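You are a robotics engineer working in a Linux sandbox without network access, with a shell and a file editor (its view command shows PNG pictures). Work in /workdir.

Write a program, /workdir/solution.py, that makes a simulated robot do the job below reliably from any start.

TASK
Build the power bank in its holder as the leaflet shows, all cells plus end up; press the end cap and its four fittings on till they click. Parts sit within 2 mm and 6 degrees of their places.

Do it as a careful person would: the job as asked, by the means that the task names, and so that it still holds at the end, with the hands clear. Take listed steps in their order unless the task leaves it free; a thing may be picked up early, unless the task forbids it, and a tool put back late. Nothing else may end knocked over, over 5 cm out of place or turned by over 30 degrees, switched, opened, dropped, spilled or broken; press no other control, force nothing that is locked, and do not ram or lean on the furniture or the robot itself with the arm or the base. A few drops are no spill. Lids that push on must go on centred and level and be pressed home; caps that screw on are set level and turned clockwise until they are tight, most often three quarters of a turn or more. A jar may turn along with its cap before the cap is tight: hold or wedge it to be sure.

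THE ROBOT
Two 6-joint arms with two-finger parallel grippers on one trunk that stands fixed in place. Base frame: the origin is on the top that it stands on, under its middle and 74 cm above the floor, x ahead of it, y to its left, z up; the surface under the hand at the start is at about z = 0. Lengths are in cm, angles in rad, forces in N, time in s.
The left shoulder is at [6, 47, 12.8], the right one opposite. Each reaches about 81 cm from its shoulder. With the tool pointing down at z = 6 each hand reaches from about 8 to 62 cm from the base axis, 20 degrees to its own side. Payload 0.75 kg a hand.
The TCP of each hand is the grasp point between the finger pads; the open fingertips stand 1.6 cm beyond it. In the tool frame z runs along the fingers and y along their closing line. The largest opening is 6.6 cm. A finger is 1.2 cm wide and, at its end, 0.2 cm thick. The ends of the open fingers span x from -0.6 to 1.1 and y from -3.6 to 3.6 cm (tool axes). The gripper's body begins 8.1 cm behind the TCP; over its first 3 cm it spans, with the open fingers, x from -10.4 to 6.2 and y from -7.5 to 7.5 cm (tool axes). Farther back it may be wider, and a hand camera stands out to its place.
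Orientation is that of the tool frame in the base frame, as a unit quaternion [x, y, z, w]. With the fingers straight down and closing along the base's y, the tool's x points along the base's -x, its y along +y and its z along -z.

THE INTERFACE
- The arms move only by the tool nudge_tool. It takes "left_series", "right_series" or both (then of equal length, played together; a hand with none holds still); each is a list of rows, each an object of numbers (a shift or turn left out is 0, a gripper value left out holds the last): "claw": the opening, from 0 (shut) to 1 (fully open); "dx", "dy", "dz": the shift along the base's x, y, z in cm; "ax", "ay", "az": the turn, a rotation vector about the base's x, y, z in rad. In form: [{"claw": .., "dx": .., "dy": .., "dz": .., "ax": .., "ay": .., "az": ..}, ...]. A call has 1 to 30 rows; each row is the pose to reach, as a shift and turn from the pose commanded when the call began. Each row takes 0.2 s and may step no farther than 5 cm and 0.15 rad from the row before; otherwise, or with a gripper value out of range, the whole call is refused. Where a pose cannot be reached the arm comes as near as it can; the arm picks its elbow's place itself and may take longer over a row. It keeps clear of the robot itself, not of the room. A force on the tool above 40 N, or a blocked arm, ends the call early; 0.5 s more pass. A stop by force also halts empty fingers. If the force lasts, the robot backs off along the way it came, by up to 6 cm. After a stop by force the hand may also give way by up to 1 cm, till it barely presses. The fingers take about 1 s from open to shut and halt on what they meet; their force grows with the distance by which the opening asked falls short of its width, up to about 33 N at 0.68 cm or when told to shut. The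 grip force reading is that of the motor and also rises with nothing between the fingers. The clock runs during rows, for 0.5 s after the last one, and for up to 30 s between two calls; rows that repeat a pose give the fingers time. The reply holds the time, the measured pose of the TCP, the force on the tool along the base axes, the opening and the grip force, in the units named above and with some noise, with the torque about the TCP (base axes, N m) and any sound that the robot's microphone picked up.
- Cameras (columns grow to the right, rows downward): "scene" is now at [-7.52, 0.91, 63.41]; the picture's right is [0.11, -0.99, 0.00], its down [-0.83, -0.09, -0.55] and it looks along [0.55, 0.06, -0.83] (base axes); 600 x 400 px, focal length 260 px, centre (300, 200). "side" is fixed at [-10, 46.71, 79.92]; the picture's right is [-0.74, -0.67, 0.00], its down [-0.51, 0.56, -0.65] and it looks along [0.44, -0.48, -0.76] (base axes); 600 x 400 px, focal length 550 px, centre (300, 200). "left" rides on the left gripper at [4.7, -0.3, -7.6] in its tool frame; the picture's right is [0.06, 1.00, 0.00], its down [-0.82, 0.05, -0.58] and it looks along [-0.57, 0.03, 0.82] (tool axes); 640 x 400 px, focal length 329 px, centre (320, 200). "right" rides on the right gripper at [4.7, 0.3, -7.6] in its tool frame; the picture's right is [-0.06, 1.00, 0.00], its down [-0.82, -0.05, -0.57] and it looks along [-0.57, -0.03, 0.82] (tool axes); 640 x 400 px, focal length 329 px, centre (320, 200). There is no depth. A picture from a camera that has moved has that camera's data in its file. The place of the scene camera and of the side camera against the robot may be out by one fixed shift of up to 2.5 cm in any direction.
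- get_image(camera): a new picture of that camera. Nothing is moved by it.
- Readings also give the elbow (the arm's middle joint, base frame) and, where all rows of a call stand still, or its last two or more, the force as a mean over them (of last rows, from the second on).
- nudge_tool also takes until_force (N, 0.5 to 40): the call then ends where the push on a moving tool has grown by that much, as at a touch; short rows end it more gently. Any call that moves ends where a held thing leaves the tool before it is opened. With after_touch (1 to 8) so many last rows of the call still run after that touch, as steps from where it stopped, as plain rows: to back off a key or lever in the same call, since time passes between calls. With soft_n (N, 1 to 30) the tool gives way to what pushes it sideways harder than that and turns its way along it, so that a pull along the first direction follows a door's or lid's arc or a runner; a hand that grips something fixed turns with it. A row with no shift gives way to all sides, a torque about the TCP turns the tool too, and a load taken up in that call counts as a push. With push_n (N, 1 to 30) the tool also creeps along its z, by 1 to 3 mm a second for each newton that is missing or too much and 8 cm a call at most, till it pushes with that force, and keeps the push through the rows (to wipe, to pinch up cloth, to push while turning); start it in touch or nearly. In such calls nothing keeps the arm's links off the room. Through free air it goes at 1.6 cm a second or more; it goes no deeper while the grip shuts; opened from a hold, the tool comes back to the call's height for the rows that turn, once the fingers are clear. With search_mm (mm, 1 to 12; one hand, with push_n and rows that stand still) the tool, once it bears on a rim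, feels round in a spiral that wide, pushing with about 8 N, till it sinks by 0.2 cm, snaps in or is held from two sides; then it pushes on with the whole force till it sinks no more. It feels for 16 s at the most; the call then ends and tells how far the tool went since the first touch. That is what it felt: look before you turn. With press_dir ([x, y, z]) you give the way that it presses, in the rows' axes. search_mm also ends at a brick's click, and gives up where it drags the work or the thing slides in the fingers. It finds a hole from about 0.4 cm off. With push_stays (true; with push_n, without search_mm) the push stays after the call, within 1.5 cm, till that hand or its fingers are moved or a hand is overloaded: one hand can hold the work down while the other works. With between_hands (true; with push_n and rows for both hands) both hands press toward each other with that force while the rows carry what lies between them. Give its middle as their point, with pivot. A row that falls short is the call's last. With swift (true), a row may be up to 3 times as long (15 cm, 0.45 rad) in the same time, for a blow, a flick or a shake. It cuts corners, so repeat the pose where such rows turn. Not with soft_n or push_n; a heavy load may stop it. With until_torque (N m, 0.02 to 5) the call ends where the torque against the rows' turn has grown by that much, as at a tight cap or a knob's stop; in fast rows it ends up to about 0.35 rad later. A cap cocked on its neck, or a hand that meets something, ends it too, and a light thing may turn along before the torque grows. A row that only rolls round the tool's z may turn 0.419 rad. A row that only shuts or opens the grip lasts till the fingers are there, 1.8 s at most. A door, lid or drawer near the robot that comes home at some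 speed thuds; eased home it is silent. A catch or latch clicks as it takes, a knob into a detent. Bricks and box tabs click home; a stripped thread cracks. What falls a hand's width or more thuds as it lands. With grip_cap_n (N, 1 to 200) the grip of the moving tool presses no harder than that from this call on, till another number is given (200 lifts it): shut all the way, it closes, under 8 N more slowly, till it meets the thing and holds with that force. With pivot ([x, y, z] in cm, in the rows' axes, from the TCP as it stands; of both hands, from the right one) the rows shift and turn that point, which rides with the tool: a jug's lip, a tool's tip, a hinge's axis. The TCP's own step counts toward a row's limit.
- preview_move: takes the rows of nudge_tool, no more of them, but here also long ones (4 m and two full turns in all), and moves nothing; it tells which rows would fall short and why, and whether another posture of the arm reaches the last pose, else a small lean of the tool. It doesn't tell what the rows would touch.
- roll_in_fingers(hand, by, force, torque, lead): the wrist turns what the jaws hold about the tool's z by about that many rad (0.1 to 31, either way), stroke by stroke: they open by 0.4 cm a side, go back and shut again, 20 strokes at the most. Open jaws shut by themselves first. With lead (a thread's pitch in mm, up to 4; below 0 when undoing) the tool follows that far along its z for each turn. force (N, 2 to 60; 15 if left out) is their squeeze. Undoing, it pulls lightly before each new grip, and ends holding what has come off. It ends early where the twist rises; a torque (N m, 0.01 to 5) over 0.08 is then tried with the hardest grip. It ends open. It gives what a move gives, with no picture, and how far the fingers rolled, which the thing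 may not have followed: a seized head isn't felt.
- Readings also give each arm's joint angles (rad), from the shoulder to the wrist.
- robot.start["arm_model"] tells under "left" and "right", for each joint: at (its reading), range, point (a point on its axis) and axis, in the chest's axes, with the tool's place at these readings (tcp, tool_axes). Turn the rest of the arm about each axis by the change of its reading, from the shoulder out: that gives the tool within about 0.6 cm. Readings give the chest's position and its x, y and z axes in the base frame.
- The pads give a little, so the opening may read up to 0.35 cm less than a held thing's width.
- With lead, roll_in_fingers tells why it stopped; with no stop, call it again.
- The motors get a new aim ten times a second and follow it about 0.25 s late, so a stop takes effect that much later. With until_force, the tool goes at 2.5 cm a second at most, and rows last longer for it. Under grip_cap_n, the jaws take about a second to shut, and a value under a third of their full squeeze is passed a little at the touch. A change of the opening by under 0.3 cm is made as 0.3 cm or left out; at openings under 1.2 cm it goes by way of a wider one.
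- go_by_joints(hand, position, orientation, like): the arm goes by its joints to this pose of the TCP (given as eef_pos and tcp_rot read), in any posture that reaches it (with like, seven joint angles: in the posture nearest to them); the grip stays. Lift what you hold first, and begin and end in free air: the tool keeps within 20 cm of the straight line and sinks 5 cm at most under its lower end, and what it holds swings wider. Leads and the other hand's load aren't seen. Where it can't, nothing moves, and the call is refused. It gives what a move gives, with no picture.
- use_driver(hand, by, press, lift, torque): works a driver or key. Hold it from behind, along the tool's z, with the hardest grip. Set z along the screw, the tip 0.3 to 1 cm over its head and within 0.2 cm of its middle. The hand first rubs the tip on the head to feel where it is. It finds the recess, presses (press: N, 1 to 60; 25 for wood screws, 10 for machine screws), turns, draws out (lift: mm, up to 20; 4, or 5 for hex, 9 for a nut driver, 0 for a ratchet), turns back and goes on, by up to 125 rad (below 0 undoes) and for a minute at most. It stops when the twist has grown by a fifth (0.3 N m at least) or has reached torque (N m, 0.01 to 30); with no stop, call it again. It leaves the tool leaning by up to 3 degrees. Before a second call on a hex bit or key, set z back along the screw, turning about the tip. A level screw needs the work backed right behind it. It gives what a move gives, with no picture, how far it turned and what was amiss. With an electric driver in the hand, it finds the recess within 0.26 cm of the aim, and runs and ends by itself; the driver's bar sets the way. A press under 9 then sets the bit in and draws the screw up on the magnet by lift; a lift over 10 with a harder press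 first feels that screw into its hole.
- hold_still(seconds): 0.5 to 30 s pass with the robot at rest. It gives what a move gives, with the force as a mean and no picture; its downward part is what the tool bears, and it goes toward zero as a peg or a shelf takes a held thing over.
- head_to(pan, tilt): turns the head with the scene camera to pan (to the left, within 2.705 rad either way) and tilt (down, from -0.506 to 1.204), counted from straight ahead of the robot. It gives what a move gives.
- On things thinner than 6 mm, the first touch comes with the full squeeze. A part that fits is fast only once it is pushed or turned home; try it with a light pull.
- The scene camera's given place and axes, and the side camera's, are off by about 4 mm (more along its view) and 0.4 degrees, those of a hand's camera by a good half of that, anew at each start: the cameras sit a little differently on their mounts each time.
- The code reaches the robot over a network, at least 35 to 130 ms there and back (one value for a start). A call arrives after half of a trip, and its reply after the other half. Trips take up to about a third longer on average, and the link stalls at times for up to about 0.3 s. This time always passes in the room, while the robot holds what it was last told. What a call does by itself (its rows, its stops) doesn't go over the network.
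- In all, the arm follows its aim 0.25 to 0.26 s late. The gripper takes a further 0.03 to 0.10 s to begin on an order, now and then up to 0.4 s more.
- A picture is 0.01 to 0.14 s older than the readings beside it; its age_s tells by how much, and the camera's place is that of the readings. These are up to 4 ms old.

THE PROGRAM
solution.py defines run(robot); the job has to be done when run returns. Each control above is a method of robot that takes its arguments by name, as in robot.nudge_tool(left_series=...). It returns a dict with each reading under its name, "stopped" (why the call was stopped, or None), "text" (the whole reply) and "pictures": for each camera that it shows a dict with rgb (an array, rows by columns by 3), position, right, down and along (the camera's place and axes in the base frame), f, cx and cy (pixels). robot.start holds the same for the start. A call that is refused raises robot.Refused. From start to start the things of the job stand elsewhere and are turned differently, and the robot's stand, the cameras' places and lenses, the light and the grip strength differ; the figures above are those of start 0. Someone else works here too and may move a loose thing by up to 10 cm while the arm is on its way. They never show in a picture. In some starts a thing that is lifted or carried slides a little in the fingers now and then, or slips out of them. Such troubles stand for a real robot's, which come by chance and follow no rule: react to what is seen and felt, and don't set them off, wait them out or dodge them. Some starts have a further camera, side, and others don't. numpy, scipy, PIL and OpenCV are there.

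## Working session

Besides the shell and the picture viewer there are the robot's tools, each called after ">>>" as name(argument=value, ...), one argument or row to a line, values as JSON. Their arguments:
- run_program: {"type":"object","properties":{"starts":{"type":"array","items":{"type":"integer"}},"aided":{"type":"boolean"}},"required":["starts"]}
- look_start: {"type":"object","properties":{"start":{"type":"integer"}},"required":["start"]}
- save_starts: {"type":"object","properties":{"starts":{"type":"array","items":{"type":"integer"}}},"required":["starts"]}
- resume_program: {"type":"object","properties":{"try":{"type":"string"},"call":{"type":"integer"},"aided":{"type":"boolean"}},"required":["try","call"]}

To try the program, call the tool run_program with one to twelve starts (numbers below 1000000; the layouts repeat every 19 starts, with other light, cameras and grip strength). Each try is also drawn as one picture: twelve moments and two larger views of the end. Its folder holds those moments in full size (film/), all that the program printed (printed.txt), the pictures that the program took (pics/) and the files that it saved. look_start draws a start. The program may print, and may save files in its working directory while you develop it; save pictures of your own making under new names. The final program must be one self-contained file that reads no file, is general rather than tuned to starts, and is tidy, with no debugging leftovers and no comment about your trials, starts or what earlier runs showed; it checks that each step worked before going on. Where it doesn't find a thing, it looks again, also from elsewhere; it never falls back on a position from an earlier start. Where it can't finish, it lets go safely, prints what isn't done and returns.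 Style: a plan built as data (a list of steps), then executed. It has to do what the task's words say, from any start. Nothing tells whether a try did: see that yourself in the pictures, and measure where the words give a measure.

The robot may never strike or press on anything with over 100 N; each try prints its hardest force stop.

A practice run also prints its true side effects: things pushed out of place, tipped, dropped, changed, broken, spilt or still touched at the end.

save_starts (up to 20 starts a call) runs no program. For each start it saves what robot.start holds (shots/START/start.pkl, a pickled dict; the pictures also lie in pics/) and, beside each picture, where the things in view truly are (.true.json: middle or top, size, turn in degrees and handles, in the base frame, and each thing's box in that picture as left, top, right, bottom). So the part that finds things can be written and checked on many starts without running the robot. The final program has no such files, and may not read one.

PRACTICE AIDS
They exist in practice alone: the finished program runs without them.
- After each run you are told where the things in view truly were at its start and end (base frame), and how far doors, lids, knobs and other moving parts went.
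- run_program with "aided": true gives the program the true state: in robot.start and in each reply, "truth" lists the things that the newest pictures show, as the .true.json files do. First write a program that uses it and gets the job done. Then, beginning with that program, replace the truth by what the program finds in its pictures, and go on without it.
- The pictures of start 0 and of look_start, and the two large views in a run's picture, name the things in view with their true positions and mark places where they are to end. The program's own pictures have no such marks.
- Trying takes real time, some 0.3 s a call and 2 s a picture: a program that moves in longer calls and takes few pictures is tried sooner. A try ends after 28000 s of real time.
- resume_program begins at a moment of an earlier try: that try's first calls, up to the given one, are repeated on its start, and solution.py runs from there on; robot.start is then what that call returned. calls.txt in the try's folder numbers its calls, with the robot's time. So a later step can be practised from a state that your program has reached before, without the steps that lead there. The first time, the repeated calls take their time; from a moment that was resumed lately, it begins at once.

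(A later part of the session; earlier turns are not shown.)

```bash
cd /workdir && ls && wc -l src/*.py dev/hooks.py solution.py && cat dev/build.sh && cat src/10_geom.py src/20_solid.py src/30_parts.py
```

```text
dev
pics
runs
shots
solution.py
src
start0
v
   112 src/10_geom.py
   110 src/20_solid.py
   119 src/30_parts.py
   254 src/40_fit.py
    48 src/45_hand.py
   229 src/50_arm.py
    69 src/55_space.py
   151 src/60_bench.py
   300 src/70_find.py
   349 src/80_skills.py
    25 src/90_plan.py
    13 src/95_run.py
   153 dev/hooks.py
  1952 solution.py
  3884 total
#!/bin/sh
# usage: build.sh [extra files appended after src/*.py; a .pkl is embedded as STATE]  -> solution.py
cd /workdir
python3 - "$@" <<'P'
import glob,sys,base64
fs=sorted(glob.glob('src/*.py'))+sys.argv[1:]
def text(f): return 'STATE=%r'%base64.b64encode(open(f,'rb').read()) if f.endswith('.pkl') else open(f).read().strip('\n')
open('solution.py','w').write('\n\n\n'.join(map(text,fs))+'\n')
compile(open('solution.py').read(),'solution.py','exec')
P
from collections import Counter
from contextlib import contextmanager, suppress
from dataclasses import dataclass
from functools import cached_property, partial
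from itertools import product

import numpy as np
import cv2
from scipy.linalg import block_diag
from scipy.ndimage import gaussian_filter1d
from scipy.optimize import least_squares
from scipy.spatial.transform import Rotation

# ---------------------------------------------------------------- geometry
# Lengths are in cm.  A pose is a 4 x 4 matrix.

EX, EY, EZ = np.eye(3)
DEG = np.pi / 180


def unit(v):
    v = np.asarray(v, float)
    return v / np.maximum(np.linalg.norm(v, axis=-1, keepdims=True), 1e-12)


def wrap(angle, period=2 * np.pi):
    return (angle + period / 2) % period - period / 2


def pose(t=(0, 0, 0), rot=None):
    T = np.eye(4)
    T[:3, 3] = t
    if rot is not None:
        T[:3, :3] = rot
    return T


def shift(x=0.0, y=0.0, z=0.0):
    return pose((x, y, z))


def turn(vector):
    return cv2.Rodrigues(np.asarray(vector, float))[0]


def turn_vector(rot):
    axis = np.array([rot[2, 1] - rot[1, 2], rot[0, 2] - rot[2, 0], rot[1, 0] - rot[0, 1]]) / 2
    sine, cosine = np.linalg.norm(axis), (np.trace(rot) - 1) / 2
    if cosine < -0.9:
        return Rotation.from_matrix(rot).as_rotvec()
    return axis * (np.arctan2(sine, cosine) / max(sine, 1e-12))


def spin(axis, angle):
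    return pose(rot=turn(np.asarray(axis) * angle))


def flat(x, y, z, yaw=0.0):
    return shift(x, y, z) @ spin(EZ, yaw)


def inv(T):
    return pose(-T[:3, :3].T @ T[:3, 3], T[:3, :3].T)


def apply(T, points):
    return np.asarray(points, float) @ T[:3, :3].T + T[:3, 3]


def step6(v):
    """The pose of a shift and a rotation vector."""
    return pose(v[:3], turn(v[3:]))


def log6(T):
    return np.r_[T[:3, 3], turn_vector(T[:3, :3])]


def tidy(T):
    return step6(log6(T))


def gap6(A, B):
    """Shift and rotation vector, in base axes, that take pose A to pose B."""
    return np.r_[B[:3, 3] - A[:3, 3], turn_vector(B[:3, :3] @ A[:3, :3].T)]


def moved(T, v):
    """Pose T after a shift and a turn about its own origin, both in base axes."""
    return pose(T[:3, 3] + v[:3], turn(v[3:]) @ T[:3, :3])


def raised(T, height):
    return shift(z=height) @ T


def tool_pose(point, heading, lean=0.0):
    """The tool with its camera looking toward `heading`, and its fingers leaning that way by `lean`."""
    return pose(point) @ spin(EZ, heading) @ spin(EY, np.pi - lean)


def yaw_of(T):
    return np.arctan2(T[1, 0], T[0, 0])


def level(T):
    return flat(*T[:3, 3], yaw_of(T))


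def tilt_of(T):
    return np.arccos(np.clip(T[2, 2], -1, 1))


# ---------------------------------------------------------------- shapes

COLOUR = dict(
    wood=(.70, .57, .40), teal=(.12, .58, .63), steel=(.27, .27, .29), base=(.20, .20, .21),
    bore=(.03, .03, .03), brass=(.72, .57, .25), white=(.85, .85, .85), grey=(.45, .45, .45),
    purple=(.45, .30, .68), orange=(.85, .47, .17), green=(.13, .38, .22), blue=(.12, .28, .60),
    red=(.75, .15, .13), yellow=(.85, .75, .27), black=(.10, .10, .10), brown=(.45, .30, .20),
    tin=(.55, .55, .55), gold=(.62, .52, .25), navy=(.06, .12, .30))


def paint(name, light=1.0):
    """Red, green and blue of a colour in that light, and its number."""
    return (*(light * c for c in COLOUR[name]), list(COLOUR).index(name))


def disc(r, x=0.0, y=0.0, n=24):
    a = np.arange(n) * 2 * np.pi / n
    return np.c_[np.cos(a), np.sin(a)] * r / np.cos(np.pi / n) ** (2 / 3) + (x, y)


def rect(w, h, x=0.0, y=0.0, r=0.0):
    quarters = []
    for k, (sx, sy) in enumerate(((1, 1), (-1, 1), (-1, -1), (1, -1))):
        a = (k + np.linspace(0, 1, 5 if r else 1)) * np.pi / 2
        quarters.append(np.c_[np.cos(a), np.sin(a)] * r + (sx * (w / 2 - r) + x, sy * (h / 2 - r) + y))
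    return np.vstack(quarters)


class Slab:
    """An outline with holes, drawn out from z0 to z1.  `edges` tells which of its edges are fitted:
    t(op), b(ottom), v(ertical), h(ole tops), f(eet of holes).  A rounded slab shows only its outline."""

    def __init__(self, outline, z0, z1, colour, holes=(), side=None, wall=None, edges='tbvhf', rounded=False):
        rings = [np.asarray(outline, float)] + [h[::-1] for h in holes]
        self.a = np.vstack(rings)
        self.e = np.vstack([np.roll(r, -1, 0) - r for r in rings])
        self.before = np.vstack([r - np.roll(r, 1, 0) for r in rings])
        self.in_hole = np.arange(len(self.a)) >= len(rings[0])
        self.z0, self.z1, self.edges = z0, z1, edges
        self.lo, self.hi = np.r_[self.a.min(0), z0], np.r_[self.a.max(0), z1]
        light = (0.85, 0.85, 0.85) if rounded else (1.0, 0.6, 0.48)
        self.paint = np.array([paint(c or colour, lit) for c, lit in zip((colour, side, wall), light)])

    def cast(self, o, d):
        """For rays from o along d: the indices of those that hit, their range and their colour."""
        with np.errstate(divide='ignore', invalid='ignore'):
            t0, t1 = (self.lo - o) / d, (self.hi - o) / d
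            leave = np.maximum(t0, t1).min(1)
            rays = np.flatnonzero((np.minimum(t0, t1).max(1) <= leave) & (leave > 0))
            if not len(rays):
                return rays, rays, np.zeros((0, 4))
            d = d[rays]
            w = self.a - o[:2]
            det = d[:, :1] * self.e[:, 1] - d[:, 1:2] * self.e[:, 0]
            t = (w[:, 0] * self.e[:, 1] - w[:, 1] * self.e[:, 0]) / det
            s = (w[:, 0] * d[:, 1:2] - w[:, 1] * d[:, :1]) / det
            crosses = (s >= 0) & (s < 1)
            z = o[2] + t * d[:, 2:]
            walls = np.where(crosses & (t > 0) & (z >= self.z0) & (z <= self.z1), t, np.inf)
            nearest = walls.argmin(1)
            reach, face = walls.min(1), 1 + self.in_hole[nearest]
            lid = ((self.z1 if o[2] > self.z1 else self.z0) - o[2]) / d[:, 2]
            on_lid = ((crosses & (t > lid[:, None])).sum(1) % 2 == 1) & (lid > 0) & (lid < reach)
        reach, face = np.where(on_lid, lid, reach), np.where(on_lid, 0, face)
        hit = np.isfinite(reach)
        return rays[hit], reach[hit], self.paint[face[hit]]

    def samples(self, eye, pitch):
        """Points along the edges that may show from the eye, with their directions."""
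        length = np.linalg.norm(self.e, axis=1)
        along = np.arange(pitch / 2, length.sum(), pitch)
        k = np.searchsorted(np.cumsum(length), along)
        part = (along - np.cumsum(length)[k]) / length[k] + 1
        xy, way = self.a[k] + self.e[k] * part[:, None], np.c_[unit(self.e[k]), np.zeros(len(k))]
        points, ways = [np.zeros((0, 3))], [np.zeros((0, 3))]
        for key, z, hole in (('t', self.z1, False), ('b', self.z0, False),
                             ('h', self.z1, True), ('f', self.z0, True)):
            if key in self.edges:
                pick = self.in_hole[k] == hole
                points.append(np.c_[xy[pick], np.full(pick.sum(), z)])
                ways.append(way[pick])
        if 'v' in self.edges:
            to_eye = eye[:2] - self.a
            faces = [e[:, 1] * to_eye[:, 0] - e[:, 0] * to_eye[:, 1] > 0 for e in (self.e, self.before)]
            z = np.arange(self.z0 + min(pitch, self.z1 - self.z0) / 2, self.z1, pitch)
            for corner in self.a[(faces[0] != faces[1]) & ~self.in_hole]:
                points.append(np.c_[np.tile(corner, (len(z), 1)), z])
                ways.append(np.tile(EZ, (len(z), 1)))
        return np.vstack(points), np.vstack(ways)


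class Body:
    """A shape at a pose."""

    def __init__(self, slabs, T):
        self.slabs, self.T = slabs, T

    @property
    def pos(self):
        return self.T[:3, 3]

    def cast(self, origin, dirs, reach, colour):
        """Updates range and colour of those rays that meet this body first."""
        o, d = apply(inv(self.T), origin), dirs @ self.T[:3, :3]
        for slab in self.slabs:
            rays, t, paint = slab.cast(o, d)
            first = t < reach[rays]
            reach[rays[first]], colour[rays[first]] = t[first], paint[first]

# ---------------------------------------------------------------- the parts (x is the long axis, z = 0 the foot)

CORNERS = ((1, 1), (1, -1), (-1, 1), (-1, -1))
BORES = (np.arange(6) - 2.5) * 2.058
PORTS, WINDOW, BUTTON, LENS = (-4.41, -2.0), 0.8, 3.3, 5.0


def decal(outline, z, colour, edges='t'):
    return Slab(outline, z - 0.01, z + 0.002, colour, edges=edges)


def corner_pieces(x, y, inner, thick, length, *rest, **more):
    """An L-shaped piece in each corner of the rectangle (+-x, +-y)."""
    ell = np.array([(x, inner), (x, y), (x - length, y), (x - length, y - thick[1]),
                    (x - thick[0], y - thick[1]), (x - thick[0], inner)])
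    return [Slab((ell * (sx, sy))[::sx * sy], *rest, **more) for sx, sy in CORNERS]


def knob(colour, stem):
    return [Slab(disc(0.59), 0.51, 1.04, colour, rounded=True), Slab(disc(stem, n=12), 0, 0.51, colour, rounded=True)]


@dataclass(eq=False)
class Kind:
    """`colour` is what it is found by, `lies` the turns about x and y in which it may rest, `turns` in how many turns
    about z it looks the same (0: in all), `tip` how low the fingertips grip it and `leans` how the hand may lean."""
    name: str
    size: tuple
    slabs: list
    colour: str = 'plain'
    lies: tuple = ((0, 0),)
    turns: int = 2
    tip: float = 0.0
    leans: tuple = (0, 6, 12, -6)

    @cached_property
    def corners(self):
        return np.vstack([np.c_[s.a, np.full(len(s.a), z)][~s.in_hole] for s in self.slabs for z in (s.z0, s.z1)])

    @cached_property
    def rests(self):
        return [self.resting(spin(EX, x * DEG) @ spin(EY, y * DEG)) for x, y in self.lies]

    def resting(self, rot):
        """Its pose when it lies on the ground turned like this, with its middle over the origin."""
        return pose((*-apply(rot, (0, 0, self.size[2] / 2))[:2], -apply(rot, self.corners)[:, 2].min())) @ rot


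TUMBLES = (0, 0), (76, 0), (-76, 0), (180, 0)
MAT = Kind('mat', (68, 28, 0.3), [Slab(rect(68, 28, r=1.0), 0, 0.3, 'teal', edges='tb')], 'teal')
LEAFLET = Kind('leaflet', (42, 1, 29.7), [Slab(rect(42, 0.05), 0, 29.7, 'white', edges='bv', rounded=True)], lies=((-27, 0),))
RACK = Kind('rack', (12.4, 9.2, 1.5), [
    Slab(rect(12.4, 9.2), 0, 1.5, 'white', [disc(1.0, x, y) for x in (-4.2, 0, 4.2) for y in (-2.7, 2.7)], edges='tbv')])
HOLDER = Kind('holder', (17, 8, 0.8), [
    Slab(rect(17, 8, r=0.57), 0, 0.77, 'steel'),
    *corner_pieces(7.408, 2.293, 0.17, (0.72, 0.72), 2.119, 0.77, 2.0, 'brass')])
BASE = Kind('base', (14.8, 3.6, 2.39), [
    Slab(rect(13.1, 2.9, r=0.45), 0, 1.2, 'base', edges=''),
    Slab(rect(12.638, 2.417, r=0.3), 1.2, 2.39, 'base', [disc(0.939, x) for x in BORES], wall='bore', edges='h')])
CELL = Kind('cell', (1.82, 1.82, 6.5), [
    Slab(disc(0.91), 0.06, 6.44, 'purple', rounded=True), Slab(disc(0.665), 6.44, 6.5, 'white', edges='t'),
    Slab(disc(0.665), 0, 0.06, 'tin', edges='')], 'purple', ((0, 0), (90, 0)), turns=0, tip=4.7, leans=(10, 18, 26, 0, -8))
SPACER = Kind('spacer', (12.63, 2.44, 1.36), [
    Slab(rect(12.63, 2.44, r=0.25), 0, 0.72, 'orange', [rect(12.0, 1.9)], edges='bv'),
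    Slab(rect(12.63, 2.44, r=0.25), 0.72, 0.82, 'orange', [disc(0.41, x) for x in BORES], edges='thf'),
    *corner_pieces(6.228, 1.181, 0.4, (0.3, 0.15), 0.9, 0.82, 1.36, 'orange', edges='t'),
    *[Slab(rect(1.5, 0.35, 5.1 * sx, 0.85 * sy), 0.82, 1.1, 'orange', edges='') for sx, sy in CORNERS]],
    'orange', tip=0.2, leans=(6, 12, 0, 18, -6))
STRIP = Kind('contact strip', (11.22, 1.11, 0.28), [
    Slab(rect(11.22, 1.11), 0, 0.23, 'brown'), Slab(rect(11.0, 0.8), 0.23, 0.29, 'tin', edges=''),
    *[decal(disc(0.19, x, n=12), 0.29, 'gold') for x in BORES]], turns=1, tip=-0.06)
BOARD = Kind('board', (11.83, 2.02, 0.8), [
    Slab(rect(11.83, 2.02, r=0.12), 0, 0.16, 'green', edges='tb'),
    *[Slab(rect(1.45, 0.725, x), 0.16, 0.805, 'tin', side='green', edges='t') for x in (-4.425, -2.013)],
    Slab(rect(2.257, 1.464, WINDOW), 0.16, 0.395, 'black', [rect(2.1, 1.3, WINDOW)]),
    Slab(rect(0.615, 0.615, 3.313), 0.16, 0.495, 'tin', side='green', edges='t'),
    Slab(disc(0.205, 5.05, n=12), 0.16, 0.745, 'white')], 'green', turns=1, tip=-0.15)
GAUGE = Kind('gauge', (2.02, 1.22, 0.6), [
    Slab(rect(2.02, 1.22), 0, 0.6, 'white'), decal(rect(1.805, 0.995), 0.6, 'base')], turns=1, tip=0.33)
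SLEEVE = Kind('sleeve', (13.16, 2.89, 7.1), [
    Slab(rect(13.16, 2.89, r=0.47), 0, 7.1, 'blue', [rect(12.815, 2.545, r=0.3)], wall='navy', edges='tbvh')],
    'blue', tip=5.0, leans=(10, 18, 26, 0))
CAP = Kind('end cap', (13.16, 2.93, 1.0), [
    Slab(rect(13.16, 2.93, r=0.52), 0.155, 1.0, 'white', edges='tbv'), Slab(rect(12.6, 2.4), 0, 0.155, 'grey', edges=''),
    *[decal(rect(1.27, 0.565, x), 1.0, 'base') for x in PORTS], decal(rect(2.18, 1.275, 0.81), 1.0, 'black'),
    decal(disc(0.347, BUTTON, n=16), 1.0, 'base'), decal(disc(0.395, LENS, n=16), 1.0, 'base')],
    turns=1, tip=0.3, leans=(6, 12, 0, 18))
RED = Kind('red button', (1.2, 1.2, 1.15), knob('red', 0.3), 'red', TUMBLES, turns=0, tip=0.65)
YELLOW = Kind('yellow lens', (1.2, 1.2, 1.15), knob('yellow', 0.35), 'yellow', TUMBLES, turns=0, tip=0.65)
COVER = Kind('port cover', (1.68, 0.99, 1.05), [
    Slab(rect(1.68, 0.98, r=0.12), 0.56, 1.01, 'black', rounded=True),
    Slab(rect(1.18, 0.5), 0, 0.56, 'black', rounded=True)], 'dark', (*TUMBLES, (0, 78), (0, -78)), tip=0.65)


class Thing(Body):
    """One part of a kind, where it was last seen."""

    def __init__(self, kind, T):
        super().__init__(kind.slabs, T)
        self.kind, self.built = kind, False

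    @property
    def middle(self):
        return apply(self.T, (0, 0, self.kind.size[2] / 2))

    def outline(self):
        """Points all over its box."""
        x, y, z = (np.linspace(-s / 2, s / 2, int(s / 1.5) + 2) for s in self.kind.size)
        grid = np.stack(np.meshgrid(x, y, z + self.kind.size[2] / 2), -1).reshape(-1, 3)
        return grid * (1, 1, 1) if self.kind.turns else grid * (0.8, 0.8, 1)

    def distance(self, points):
        half = np.array(self.kind.size) / 2
        p = np.abs(apply(inv(self.T), points) - (0, 0, half[2]))
        if self.kind.turns:
            out = p - half
        else:
            out = np.c_[np.hypot(p[:, 0], p[:, 1]) - half[0], p[:, 2] - half[2]]
        return np.linalg.norm(np.maximum(out, 0), axis=1) + np.minimum(out.max(1), 0)
```

```bash
cd /workdir && cat src/40_fit.py src/45_hand.py src/50_arm.py
```

```text
# ---------------------------------------------------------------- fitting shapes to pictures

class View:
    """A picture with the pose T of its camera; `hand` holds the fingers that stand in it."""

    def __init__(self, picture, T=None, hand=None):
        self.rgb = np.asarray(picture['rgb'], np.float32) / 255
        self.f = picture['f']
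        self.centre = np.array([picture['cx'], picture['cy']]) - 0.5
        self.size = np.array(self.rgb.shape[1::-1])
        axes = np.array([picture[k] for k in ('right', 'down', 'along')], float).T
        self.read = pose(picture['position'], Rotation.from_matrix(axes).as_matrix())
        self.T = self.read.copy() if T is None else T
        self.hand, self.masks = hand, None

    @property
    def pos(self):
        return self.T[:3, 3]

    def project(self, points):
        p = apply(inv(self.T), points)
        return p[..., :2] / np.maximum(p[..., 2:], 0.5) * self.f + self.centre

    def rays(self, uv):
        uv = np.asarray(uv, float)
        return np.concatenate([(uv - self.centre) / self.f, np.ones(uv.shape[:-1] + (1,))], -1) @ self.T[:3, :3].T

    def on_level(self, uv, z):
        d = self.rays(uv)
        return self.pos + d * ((z - self.pos[2]) / np.minimum(d[..., 2:], -1e-3))

    def inside(self, uv, margin=0):
        return ((uv >= margin) & (uv <= self.size - 1 - margin)).all(-1)

    def sample(self, uv, image=None):
        uv = np.asarray(uv, np.float32)
        return cv2.remap(self.rgb if image is None else image, uv[..., 0], uv[..., 1], cv2.INTER_LINEAR,
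                         borderMode=cv2.BORDER_REPLICATE)

    def look(self, uv, scene):
        """Depth and colour that the scene should show at these pixels."""
        d = self.rays(uv)
        reach = -self.pos[2] / np.minimum(d[:, 2], -1e-3)
        colour = np.tile(paint('wood'), (len(d), 1))
        for body in scene:
            body.cast(self.pos, d, reach, colour)
        if self.hand is not None:
            self.hand.cast(uv, reach, colour)
        return reach, colour


class Edges:
    """The edge points of a body that show in a view, each with the change of colour to expect across it."""

    def __init__(self, view, body, scene, spacing=4.0):
        self.view, self.body = view, body
        eye = apply(inv(body.T), view.pos)
        found = []
        for slab in body.slabs:
            near = np.linalg.norm(np.clip(eye, slab.lo, slab.hi) - eye)
            found.append(slab.samples(eye, spacing * max(near, 6) / view.f))
        self.p, self.way = (np.vstack(part) for part in zip(*found))
        uv, normal, depth = self.project()
        self.keep(view.inside(uv, 4) & (depth > 2))
        uv, normal, depth = self.project()
        n = len(uv)
        probes = np.vstack([uv + normal * s for s in (-0.4, 0.4, -2.0, 2.0)])
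        reach, colour = view.look(probes, scene if body in scene else [body, *scene])
        reach, colour = reach.reshape(4, n), colour.reshape(4, n, 4)
        shading, colour = colour[0, :, 3] == colour[1, :, 3], colour[..., :3]
        slack = 0.04 + 2.5 * depth / view.f
        slack = slack + 0.25 * np.abs(self.way[:, 2])
        shows = (reach[:2].min(0) > depth - slack) & (np.abs(reach[:2] - depth).min(0) < slack) & (reach.min(0) > depth - 1.5)
        change, wide = colour[1] - colour[0], colour[3] - colour[2]
        alone = np.linalg.norm(change - wide, axis=1) < 0.4 * np.linalg.norm(change, axis=1)
        grey = change.mean(1, keepdims=True)
        hue = [c / (c.mean(1, keepdims=True) + 0.08) for c in colour[:2]]
        tinted = np.linalg.norm(np.diff(hue[1] - hue[0], axis=1), axis=1)[:, None] > 0.3
        self.tint = unit(np.where(tinted, change - 0.7 * grey, change))
        self.contrast = np.abs((change * self.tint).sum(1))
        self.trust = np.where(alone, 1.0, 0.25) * np.where(tinted[:, 0] | (np.abs(grey[:, 0]) > 0.3), 1.0, 0.6)
        self.trust[shading] *= 0.25
        free = ~view.hand.at(view.hand.near, uv) if view.hand is not None else True
        self.keep(shows & free & (self.contrast > 0.05))

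    def __len__(self):
        return len(self.p)

    def keep(self, which):
        for key in ('p', 'way', 'tint', 'contrast', 'trust'):
            if hasattr(self, key):
                setattr(self, key, getattr(self, key)[which])

    def project(self):
        to_view = inv(self.view.T) @ self.body.T
        p, way = apply(to_view, self.p), self.way @ to_view[:3, :3].T
        depth = np.maximum(p[:, 2:], 0.5)
        along = unit(way[:, :2] - p[:, :2] * way[:, 2:] / depth)
        return p[:, :2] / depth * self.view.f + self.view.centre, along[:, ::-1] * (1, -1), p[:, 2]

    def slopes(self, span):
        """Offsets across each edge point, and how strongly the picture changes there as expected."""
        uv, normal, _ = self.project()
        s = np.arange(-span - 2, span + 2.1, 0.5)
        line = uv[:, None] + normal[:, None] * s[:, None]
        aside = normal[:, None, ::-1] * (1, -1)
        profile = sum(self.view.sample(line + aside * k) for k in (-1.2, 0, 1.2)) / 3
        slope = gaussian_filter1d(np.einsum('nsc,nc->ns', profile, self.tint), 1.2, axis=1, order=1) * 2
        level = gaussian_filter1d(profile.mean(2), 3.0, axis=1)
        return s, slope, slope / (0.012 + 0.05 * level + 0.06 * self.contrast[:, None])

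    def measure(self, span):
        """Finds each point's edge in the picture: where it lies, and how sure that is."""
        uv, normal, _ = self.project()
        s, slope, strength = self.slopes(span)
        mid, left, right = slope[:, 1:-1], slope[:, :-2], slope[:, 2:]
        strength, s = strength[:, 1:-1], s[1:-1]
        score = np.where((mid > left) & (mid >= right) & (strength > 0.12),
                         np.minimum(np.abs(strength), 2.0) ** 0.7 * np.exp(-(s / span) ** 2), 0)
        row, best = np.arange(len(uv)), score.argmax(1)
        l, m, r = left[row, best], mid[row, best], right[row, best]
        offset = s[best] + np.clip(0.25 * (r - l) / np.maximum(2 * m - l - r, 1e-9), -0.25, 0.25)
        self.seen, self.normal = uv + normal * offset[:, None], normal
        self.sure = np.where(score[row, best] > 0, np.minimum(strength[row, best], 1.0), 0)

    def misfit(self):
        """The pixel errors, and their derivatives by a motion of the body in the camera's frame."""
        p = apply(inv(self.view.T) @ self.body.T, self.p)
        xy = p[:, :2] / p[:, 2:]
        error = ((xy * self.view.f + self.view.centre - self.seen) * self.normal).sum(1)
        by_shift = np.c_[self.normal, -(xy * self.normal).sum(1)] * self.view.f / p[:, 2:]
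        return error, np.c_[by_shift, np.cross(p, by_shift)]

    def agreement(self):
        """The share of the expected edges that the picture shows where they should be."""
        if not len(self):
            return 0.0
        self.measure(2.0)
        good = (np.abs(self.misfit()[0]) < 1.0) * np.minimum(self.sure * 3, 1)
        return float((good * self.trust).sum() / self.trust.sum())


def adjoint(T):
    """Carries a small motion (shift, turn) from the frame T into the frame that T is given in."""
    R, t = T[:3, :3], T[:3, 3]
    return np.block([[R, np.cross(t, R, axisb=0, axisc=0)], [np.zeros((3, 3)), R]])


def spread(cm, deg):
    """The covariance of a pose that is unsure by these shifts and turns."""
    return np.diag(np.maximum(np.r_[np.broadcast_to(cm, 3), np.broadcast_to(deg, 3) * DEG], 1e-4) ** 2)


class Free:
    """An unknown motion of some views and bodies together, about the frame `about`, with its covariance."""

    def __init__(self, members, about, cov):
        self.members, self.about, self.cov = members, about.copy(), cov
        self.weight, self.x = np.linalg.inv(cov), np.zeros(6)

    def advance(self, dx):
        motion = self.about @ step6(dx) @ inv(self.about)
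        self.about = self.about @ step6(dx)
        self.x = self.x + dx
        for member in self.members:
            member.T = tidy(motion @ member.T)


def solve(edges, frees, scale):
    """One robust Gauss-Newton step."""
    H = block_diag(*[f.weight for f in frees])
    g = H @ np.concatenate([f.x for f in frees])
    for e in edges:
        error, by_motion = e.misfit()
        J = np.hstack([by_motion @ adjoint(inv(e.view.T) @ f.about) * ((e.body in f.members) - (e.view in f.members))
                       for f in frees])
        w = e.sure * e.trust / (1 + (error / scale) ** 2) ** 2 / max(scale, 1.0) ** 2
        H += J.T @ (J * w[:, None])
        g += J.T @ (w * error)
    covariance = np.linalg.inv(H)
    dx = -covariance @ g
    for k, f in enumerate(frees):
        own = slice(6 * k, 6 * k + 6)
        f.advance(dx[own])
        f.cov = covariance[own, own]


def refine(pairs, frees, scene, spans=(6, 4, 2.5, 2)):
    """Moves the unknowns until each (view, body) pair lines up.  Returns the pairs' edges."""
    edges = []
    for k, span in enumerate(spans):
        if k % 2 == 0:
            edges = [Edges(view, body, scene) for view, body in pairs]
        used = [e for e in edges if len(e)]
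        for _ in range(2):
            for e in used:
                e.measure(span)
            for _ in range(2):
                solve(used, frees, span * 0.45)
    return edges


def best_slide(edges, reach):
    """The shift in the picture, up to `reach` pixels, at which these edges of one view match best."""
    view = edges[0].view
    uv, normal, _ = (np.concatenate(part) for part in zip(*[e.project() for e in edges]))
    tint, contrast, trust = (np.concatenate([getattr(e, key) for e in edges]) for key in ('tint', 'contrast', 'trust'))
    some = np.arange(len(uv))[::len(uv) // 400 + 1]
    soft = cv2.GaussianBlur(view.rgb, (0, 0), 1.2)
    steps = np.arange(-reach, reach + 0.1, 1.5)
    slides = np.stack(np.meshgrid(steps, steps), -1).reshape(-1, 2)
    at = uv[some, None] + slides
    across = normal[some, None] * 1.5
    change = np.einsum('nsc,nc->ns', view.sample(at + across, soft) - view.sample(at - across, soft), tint[some])
    score = trust[some] @ np.clip(change / (0.03 + 0.35 * contrast[some, None]), -0.3, 1) / trust[some].sum()
    best = (score * (1 - 0.12 * (slides ** 2).sum(1) / reach ** 2)).argmax()
    return slides[best], score[best]



def rate_poses(edges, poses, blur):
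    """How well the picture matches these edges with their body at each of many poses."""
    view, some = edges.view, slice(None, None, len(edges) // 120 + 1)
    to_view = (inv(view.T) @ poses).astype(np.float32)
    p, way = (np.asarray(v[some], np.float32) @ to_view[:, :3, :3].transpose(0, 2, 1) for v in (edges.p, edges.way))
    p += to_view[:, None, :3, 3]
    xy = p[..., :2] / np.maximum(p[..., 2:], 0.5)
    across = unit(way[..., :2] - xy * way[..., 2:])[..., ::-1] * (1, -1) * blur * 1.25
    uv, soft = xy * view.f + view.centre, cv2.GaussianBlur(view.rgb, (0, 0), blur)
    change = np.einsum('snc,nc->sn', view.sample(uv + across, soft) - view.sample(uv - across, soft), edges.tint[some])
    score = np.clip(change / (0.03 + 0.35 * edges.contrast[some]), -0.3, 1) * view.inside(uv)
    return score @ edges.trust[some] / edges.trust[some].sum()


def motions(about, *ranges):
    """All motions about a frame that combine the given shifts along, and turns about, its axes."""
    grid = np.stack(np.meshgrid(*ranges, indexing='ij'), -1).reshape(-1, 6)
    steps = np.tile(np.eye(4), (len(grid), 1, 1))
    steps[:, :3, :3], steps[:, :3, 3] = Rotation.from_rotvec(grid[:, 3:]).as_matrix(), grid[:, :3]
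    return about @ steps @ inv(about)


def best_few(edges, poses, blur, count):
    """The best of the poses that clearly differ from each other."""
    score, found = rate_poses(edges, poses, blur), []
    marks = np.c_[edges.p[::len(edges) // 8 + 1], np.ones(len(edges))[::len(edges) // 8 + 1]]
    places = (poses @ marks.T)[:, :3]
    pixel = np.linalg.norm(places[0].mean(1) - edges.view.pos) / edges.view.f
    while len(found) < count and score.max() > 0:
        best = score.argmax()
        found.append(poses[best])
        score[np.abs(places - places[best]).max((1, 2)) < 4 * blur * pixel] = 0
    return found
class Fingers:
    """The outline of both fingers in their own camera's picture.  `mount` is the camera's pose in the tool frame."""

    RIM = np.array([(1.82, 2.59, -3.5), (0.94, 0.0, 1.46), (-0.11, 0.0, 1.46), (-1.88, 0.49, -3.5)])
    ROOT = np.array([(-1.88, 9.0, -3.5), (1.0, 9.0, -3.5)])
    KNUCKLE = np.array([(2.35, 1.0, -4.0), (2.35, 9.0, -4.0), (0.0, 9.0, -5.0), (0.0, 1.0, -5.0)])

    def __init__(self, view, mount, width):
        self.view, self.width = view, width
        self.mask = np.zeros(view.rgb.shape[:2], np.uint8)
        for side in (-1, 1):
            for outline in (np.vstack([self.RIM, self.ROOT]), self.KNUCKLE):
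                cv2.fillPoly(self.mask, [np.round(self.pixels(outline, side, mount) * 16).astype(np.int32)], 1, shift=4)
        self.near = cv2.dilate(self.mask, np.ones((9, 9), np.uint8))

    def pixels(self, points, side, mount):
        p = apply(inv(mount), (points + (0, self.width / 2, 0)) * (1, side, 1))
        return p[:, :2] / p[:, 2:] * self.view.f + self.view.centre

    @staticmethod
    def at(mask, uv):
        return mask[np.clip(np.round(uv[:, 1]).astype(int), 0, mask.shape[0] - 1),
                    np.clip(np.round(uv[:, 0]).astype(int), 0, mask.shape[1] - 1)] > 0

    def cast(self, uv, reach, colour):
        hidden = self.at(self.mask, uv)
        reach[hidden], colour[hidden] = 1.0, paint('black')

    def rims(self, mount):
        """For the three edges at the end of each finger: where it starts, where it ends, and its outward normal."""
        for side in (-1, 1):
            uv = self.pixels(self.RIM, side, mount)
            for a, b in ((uv[1], uv[1] + (uv[0] - uv[1]) * 0.4), (uv[1], uv[2]), (uv[2], uv[2] + (uv[3] - uv[2]) * 0.6)):
                normal = unit((b - a)[::-1] * (1, -1))
                yield a, b, normal * np.sign(normal @ (a - uv.mean(0)))

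    def measure(self, mount, span):
        """Finds those edges in the picture."""
        s, self.seen = np.arange(-span, span, 0.1), []
        for a, b, normal in self.rims(mount):
            points = a + np.linspace(0.2, 0.8, 5)[:, None] * (b - a)
            line = points[:, None] + normal * s[:, None]
            level = sum(self.view.sample(line + normal[::-1] * (k, -k)) for k in range(-2, 3)).mean(2) / 5
            slope = gaussian_filter1d(level, 7, axis=1, order=1) * 10
            self.seen.append((points + normal * s[slope.argmax(1), None])[slope.max(1) > 0.03])

    def misfit(self, mount):
        return np.concatenate([(seen - a) @ normal for (a, _, normal), seen in zip(self.rims(mount), self.seen)])
# ---------------------------------------------------------------- the arms

class Trouble(Exception):
    """A step went wrong.  `lost` is the thing, if any, whose place is no longer known."""

    def __init__(self, what, lost=None):
        super().__init__(what)
        self.lost = lost


class NoWay(Trouble):
    """The arm cannot get there, and has not moved."""


class Chain:
    """The kinematics of one arm, with the errors of its joint readings."""

    JOINTS = [0, 1, 3, 4, 5, 6]
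    UNSURE = np.r_[[2.5 * DEG] * 6, [0.6 * DEG] * 4, [0.5] * 3, [0.4 * DEG] * 3]

    def __init__(self, model, chest):
        self.at, self.range, points, axes = (np.array(model[key], float)[self.JOINTS]
                                             for key in ('at', 'range', 'point', 'axis'))
        self.points, self.axes = apply(chest, points), unit(axes) @ chest[:3, :3].T
        self.home = chest @ pose(model['tcp'], Rotation.from_matrix(np.array(model['tool_axes']).T).as_matrix())
        self.shoulder = self.points[1]
        self.errors = np.zeros(len(self.UNSURE))

    def nominal(self, q):
        """The tool's pose, its Jacobian and the places of the joints, if the readings were true."""
        R, t, axes, points = np.eye(3), np.zeros(3), [], []
        for axis, point, angle in zip(self.axes, self.points, q - self.at):
            axes.append(R @ axis)
            points.append(R @ point + t)
            R = R @ turn(axis * angle)
            t = points[-1] - R @ point
        T, axes, points = pose(t, R) @ self.home, np.array(axes), np.array(points)
        return T, np.vstack([np.cross(axes, T[:3, 3] - points).T, axes.T]), points

    def bent(self, q, errors=None):
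        """The same with the errors: offsets of the joints, their sag under gravity and a shift of the whole arm."""
        errors = self.errors if errors is None else errors
        T, J, _ = self.nominal(q)
        lever = (J[2] - 12 * np.cross(J[3:].T, T[:3, 2])[:, 2]) / 50
        T, J, points = self.nominal(q + errors[:6] + np.r_[0, errors[6:10], 0] * lever)
        return step6(errors[10:]) @ T, J, points

    def tool(self, q):
        return self.bent(q)[0]

    def solve(self, T, q, model=None):
        """The joints near q that bring the tool to T, or None."""
        for _ in range(20):
            now, J, _ = (model or self.bent)(q)
            dq = np.linalg.solve(J + 1e-9 * np.eye(6), gap6(now, T))
            size = np.abs(dq).max()
            q = q + dq * min(1.0, 0.5 / max(size, 1e-9))
            if size < 2e-5:
                return q
        return None

    def posture(self, T):
        """The joints for T with the elbow up and the wrist bent down, or None if a joint would be near its end."""
        wrist = T[:3, 3] - 20 * T[:3, 2] - self.shoulder
        if np.linalg.norm(wrist) > 59.0:
            return None
        q = self.at.copy()
        before = self.points[4] - self.shoulder
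        q[0] = wrap(q[0] + (np.arctan2(wrist[1], wrist[0]) - np.arctan2(before[1], before[0])) * self.axes[0, 2])
        q[1:5] = 0.4, 1.1, 0.0, 1.5
        now, J, _ = self.nominal(q)
        spun = now[:3, :3].T @ T[:3, :3]
        q[5] += np.arctan2(spun[1, 0] - spun[0, 1], spun[0, 0] + spun[1, 1]) * np.sign(J[3:, 5] @ now[:3, 2])
        q = self.solve(T, q)
        if q is None:
            return None
        q[5] = wrap(q[5])
        return q if self.usable(q, 0.08) else None

    def usable(self, q, margin):
        """Whether the posture is clear of the joints' ends and of awkward folds, with the elbow over the robot's stand."""
        inside = (q > self.range[:, 0] + margin).all() and (q < self.range[:, 1] - margin).all()
        elbow = abs(self.shoulder[1]) + (8.0 - 30.6 * np.sin(q[1] + 0.2)) * np.sin(q[0]) + 3 * abs(np.cos(q[0]))
        bent = q[2] > 0.25 + 3.5 * margin and q[4] > 0.2 + margin and abs(q[3]) < 1.8 - margin
        return inside and bent and elbow < 58.5 - 6 * margin


class Arm:
    """Moves one arm.  Friction keeps each joint behind its aim, so the aim is set that far ahead (`slack`)."""

    BAND = np.array([2.2, 14.0, 6.0, 3.5, 7.0, 3.5]) * 1e-3
    GIVE = np.array([0, 5.0, 5.0, 0, 20.0, 0]) * 1e-5  # rad for each N cm

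    def __init__(self, robot, side):
        self.robot, self.side = robot, side
        start = robot.start
        chest = pose(start['chest position'], Rotation.from_matrix(np.array(start['chest axes']).T).as_matrix())
        self.chain = Chain(start['arm_model'][side], chest)
        self.slack = np.zeros(6)
        self.held = self.grip = self.settled = None
        self.clicked = False
        self.take(start)
        self.full = self.width
        self.mount = inv(self.read) @ View(start['pictures'][side]).T

    def take(self, reply):
        self.reply = reply
        self.read = pose(reply[self.side + '_eef_pos'], Rotation.from_quat(reply[self.side + '_tcp_rot']).as_matrix())
        q = np.array(reply[self.side + '_joint angles'])[Chain.JOINTS]
        exact = self.chain.solve(self.read, q, self.chain.nominal)
        self.q = q if exact is None else exact
        self.width = reply[self.side + '_width']
        if self.held:
            self.held.T = self.T @ self.grip

    @property
    def T(self):
        return self.chain.tool(self.q)

    def bearing(self, point):
        """The direction from the shoulder to the point."""
        return np.arctan2(*(point - self.chain.shoulder)[1::-1])

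    def view(self):
        view = View(self.robot.get_image(camera=self.side)['pictures'][self.side], self.T @ self.mount)
        view.hand = Fingers(view, self.mount, self.width)
        return view

    def send(self, rows, width=None, **how):
        """Runs rows of shifts and turns; tells whether they ran to their end."""
        series = [dict(zip(('dx', 'dy', 'dz', 'ax', 'ay', 'az'), map(float, row))) for row in rows]
        if width is not None:
            series = [dict(row, claw=float(np.clip(width / self.full, 0, 1))) for row in series]
        self.take(self.robot.nudge_tool(**{self.side + '_series': series}, **how))
        self.clicked |= any(sound in str(self.reply.get('heard')) for sound in ('snap', 'click'))
        if self.reply['stopped']:
            self.slack = np.zeros(6)
        return not self.reply['stopped']

    def jaws(self, width):
        return self.send(np.zeros((2, 6)), width)

    def relax(self):
        """Takes the slack out of the aim, so that the arm does not creep on."""
        row, self.slack = -self.chain.nominal(self.q)[1] @ self.slack, np.zeros(6)
        self.send([row])

    def press(self):
        """Leans straight down, 3 N harder each time, till it clicks; then eases off."""
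        J = self.chain.nominal(self.q)[1]
        row, count = -3 * J @ (J[2] * self.GIVE), 0
        while count < 16 and not self.clicked and self.reply[self.side + '_force'][2] < 34:
            if not self.send([row]):
                return
            count += 1
        if count:
            self.send(np.linspace(0, -count * row, 5)[1:])

    def follow(self, path, width=None, rest=0):
        """Runs through a list of joint angles, and rests for some rows at its end."""
        path = list(path) + [path[-1]] * rest
        for first in range(0, len(path), 28):
            origin, before, rows = self.chain.tool(self.q + self.slack), path[first - 1] if first else self.q, []
            last = np.zeros(6)
            for q in path[first:first + 28]:
                self.slack = np.where(np.abs(q - before) > 3e-4, np.sign(q - before) * self.BAND, self.slack)
                step = gap6(origin, self.chain.tool(q + self.slack)) - last
                last = last + step / max(1.0, np.linalg.norm(step[:3]) / 4.8, np.linalg.norm(step[3:]) / 0.14)
                rows.append(last)
                before = q
            if not self.send(rows, width):
                return False
        return True

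    def error(self, T, point):
        """The shift of a point in the tool's frame, and the turn, that are missing to pose T."""
        return gap6(self.T @ pose(point), T @ pose(point))

    def creep(self, want, **how):
        """A short shift and turn of the tool.  The arm ignores tiny turns, so a turn starts with a wiggle."""
        turning, roll = want[3:].any(), self.T[:3, 2]
        used, J = np.repeat([1, turning], 3), self.chain.nominal(self.q)[1]
        n = int(np.ceil(max(np.linalg.norm(want[:3]) / 0.5, np.linalg.norm(want[3:]) / 0.05, 0.5)))
        shares, wiggle = np.arange(1, n + 1)[:, None] / n, np.zeros((n + turning, 6))
        if turning:
            shares = np.vstack([shares[:1] / 2, shares])
            wiggle[:-1, 3:] = roll * 0.02
        step = want.copy()
        for _ in range(25):
            rows, slack = shares * step + wiggle, self.slack
            aims = np.linalg.solve(J, rows.T).T
            for change in np.diff(aims, axis=0, prepend=0):
                slack = np.clip(slack + change, -self.BAND, self.BAND)
            step += (want - J @ (aims[-1] - slack + self.slack)) * used
        before = self.q
        if not self.send(rows, **how):
            return False
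        went = self.q - before
        self.slack = np.where((np.abs(went) > 4e-3) & (not turning), np.sign(went) * self.BAND, slack)
        return True

    def steer(self, T, point, turning=False, gain=1.0):
        """One short step down that brings a point in the tool's frame to where it is at pose T."""
        want = self.error(T, point) * np.r_[gain, gain, 1, [turning] * 3]
        want[2] = min(want[2], -0.05)
        want[:3] -= np.cross(want[3:], self.T[:3, :3] @ point)
        if not self.creep(want):
            raise Trouble('the hand met something')
        return self.error(T, point)

    def line(self, T, cm=1.0, q=None):
        """The joint angles along the straight way to T, as far as the arm reaches."""
        path = [self.q if q is None else q]
        start = self.chain.tool(path[0])
        gap = gap6(start, T)
        n = int(np.ceil(max(np.linalg.norm(gap[:3]) / cm, np.linalg.norm(gap[3:]) / 0.07, 0.5)))
        for k in range(1, n + 1):
            q = self.chain.solve(moved(start, gap * k / n), path[-1])
            if q is None or not self.chain.usable(q, 0.02):
                break
            path.append(q)
        return path[1:] or path

    def arc(self, start, goal):
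        """The joint angles between two postures, all joints in step, easing in and out."""
        speeds = np.array([self.chain.nominal(q)[1] @ (goal - start) for q in np.linspace(start, goal, 5)])
        n = max(np.linalg.norm(speeds[:, :3], axis=1).max() / 3.0, np.linalg.norm(speeds[:, 3:], axis=1).max() / 0.1)
        steps = np.r_[0.5, np.ones(int(n)), 0.5]
        return [start + (goal - start) * part for part in np.cumsum(steps) / steps.sum()]
```

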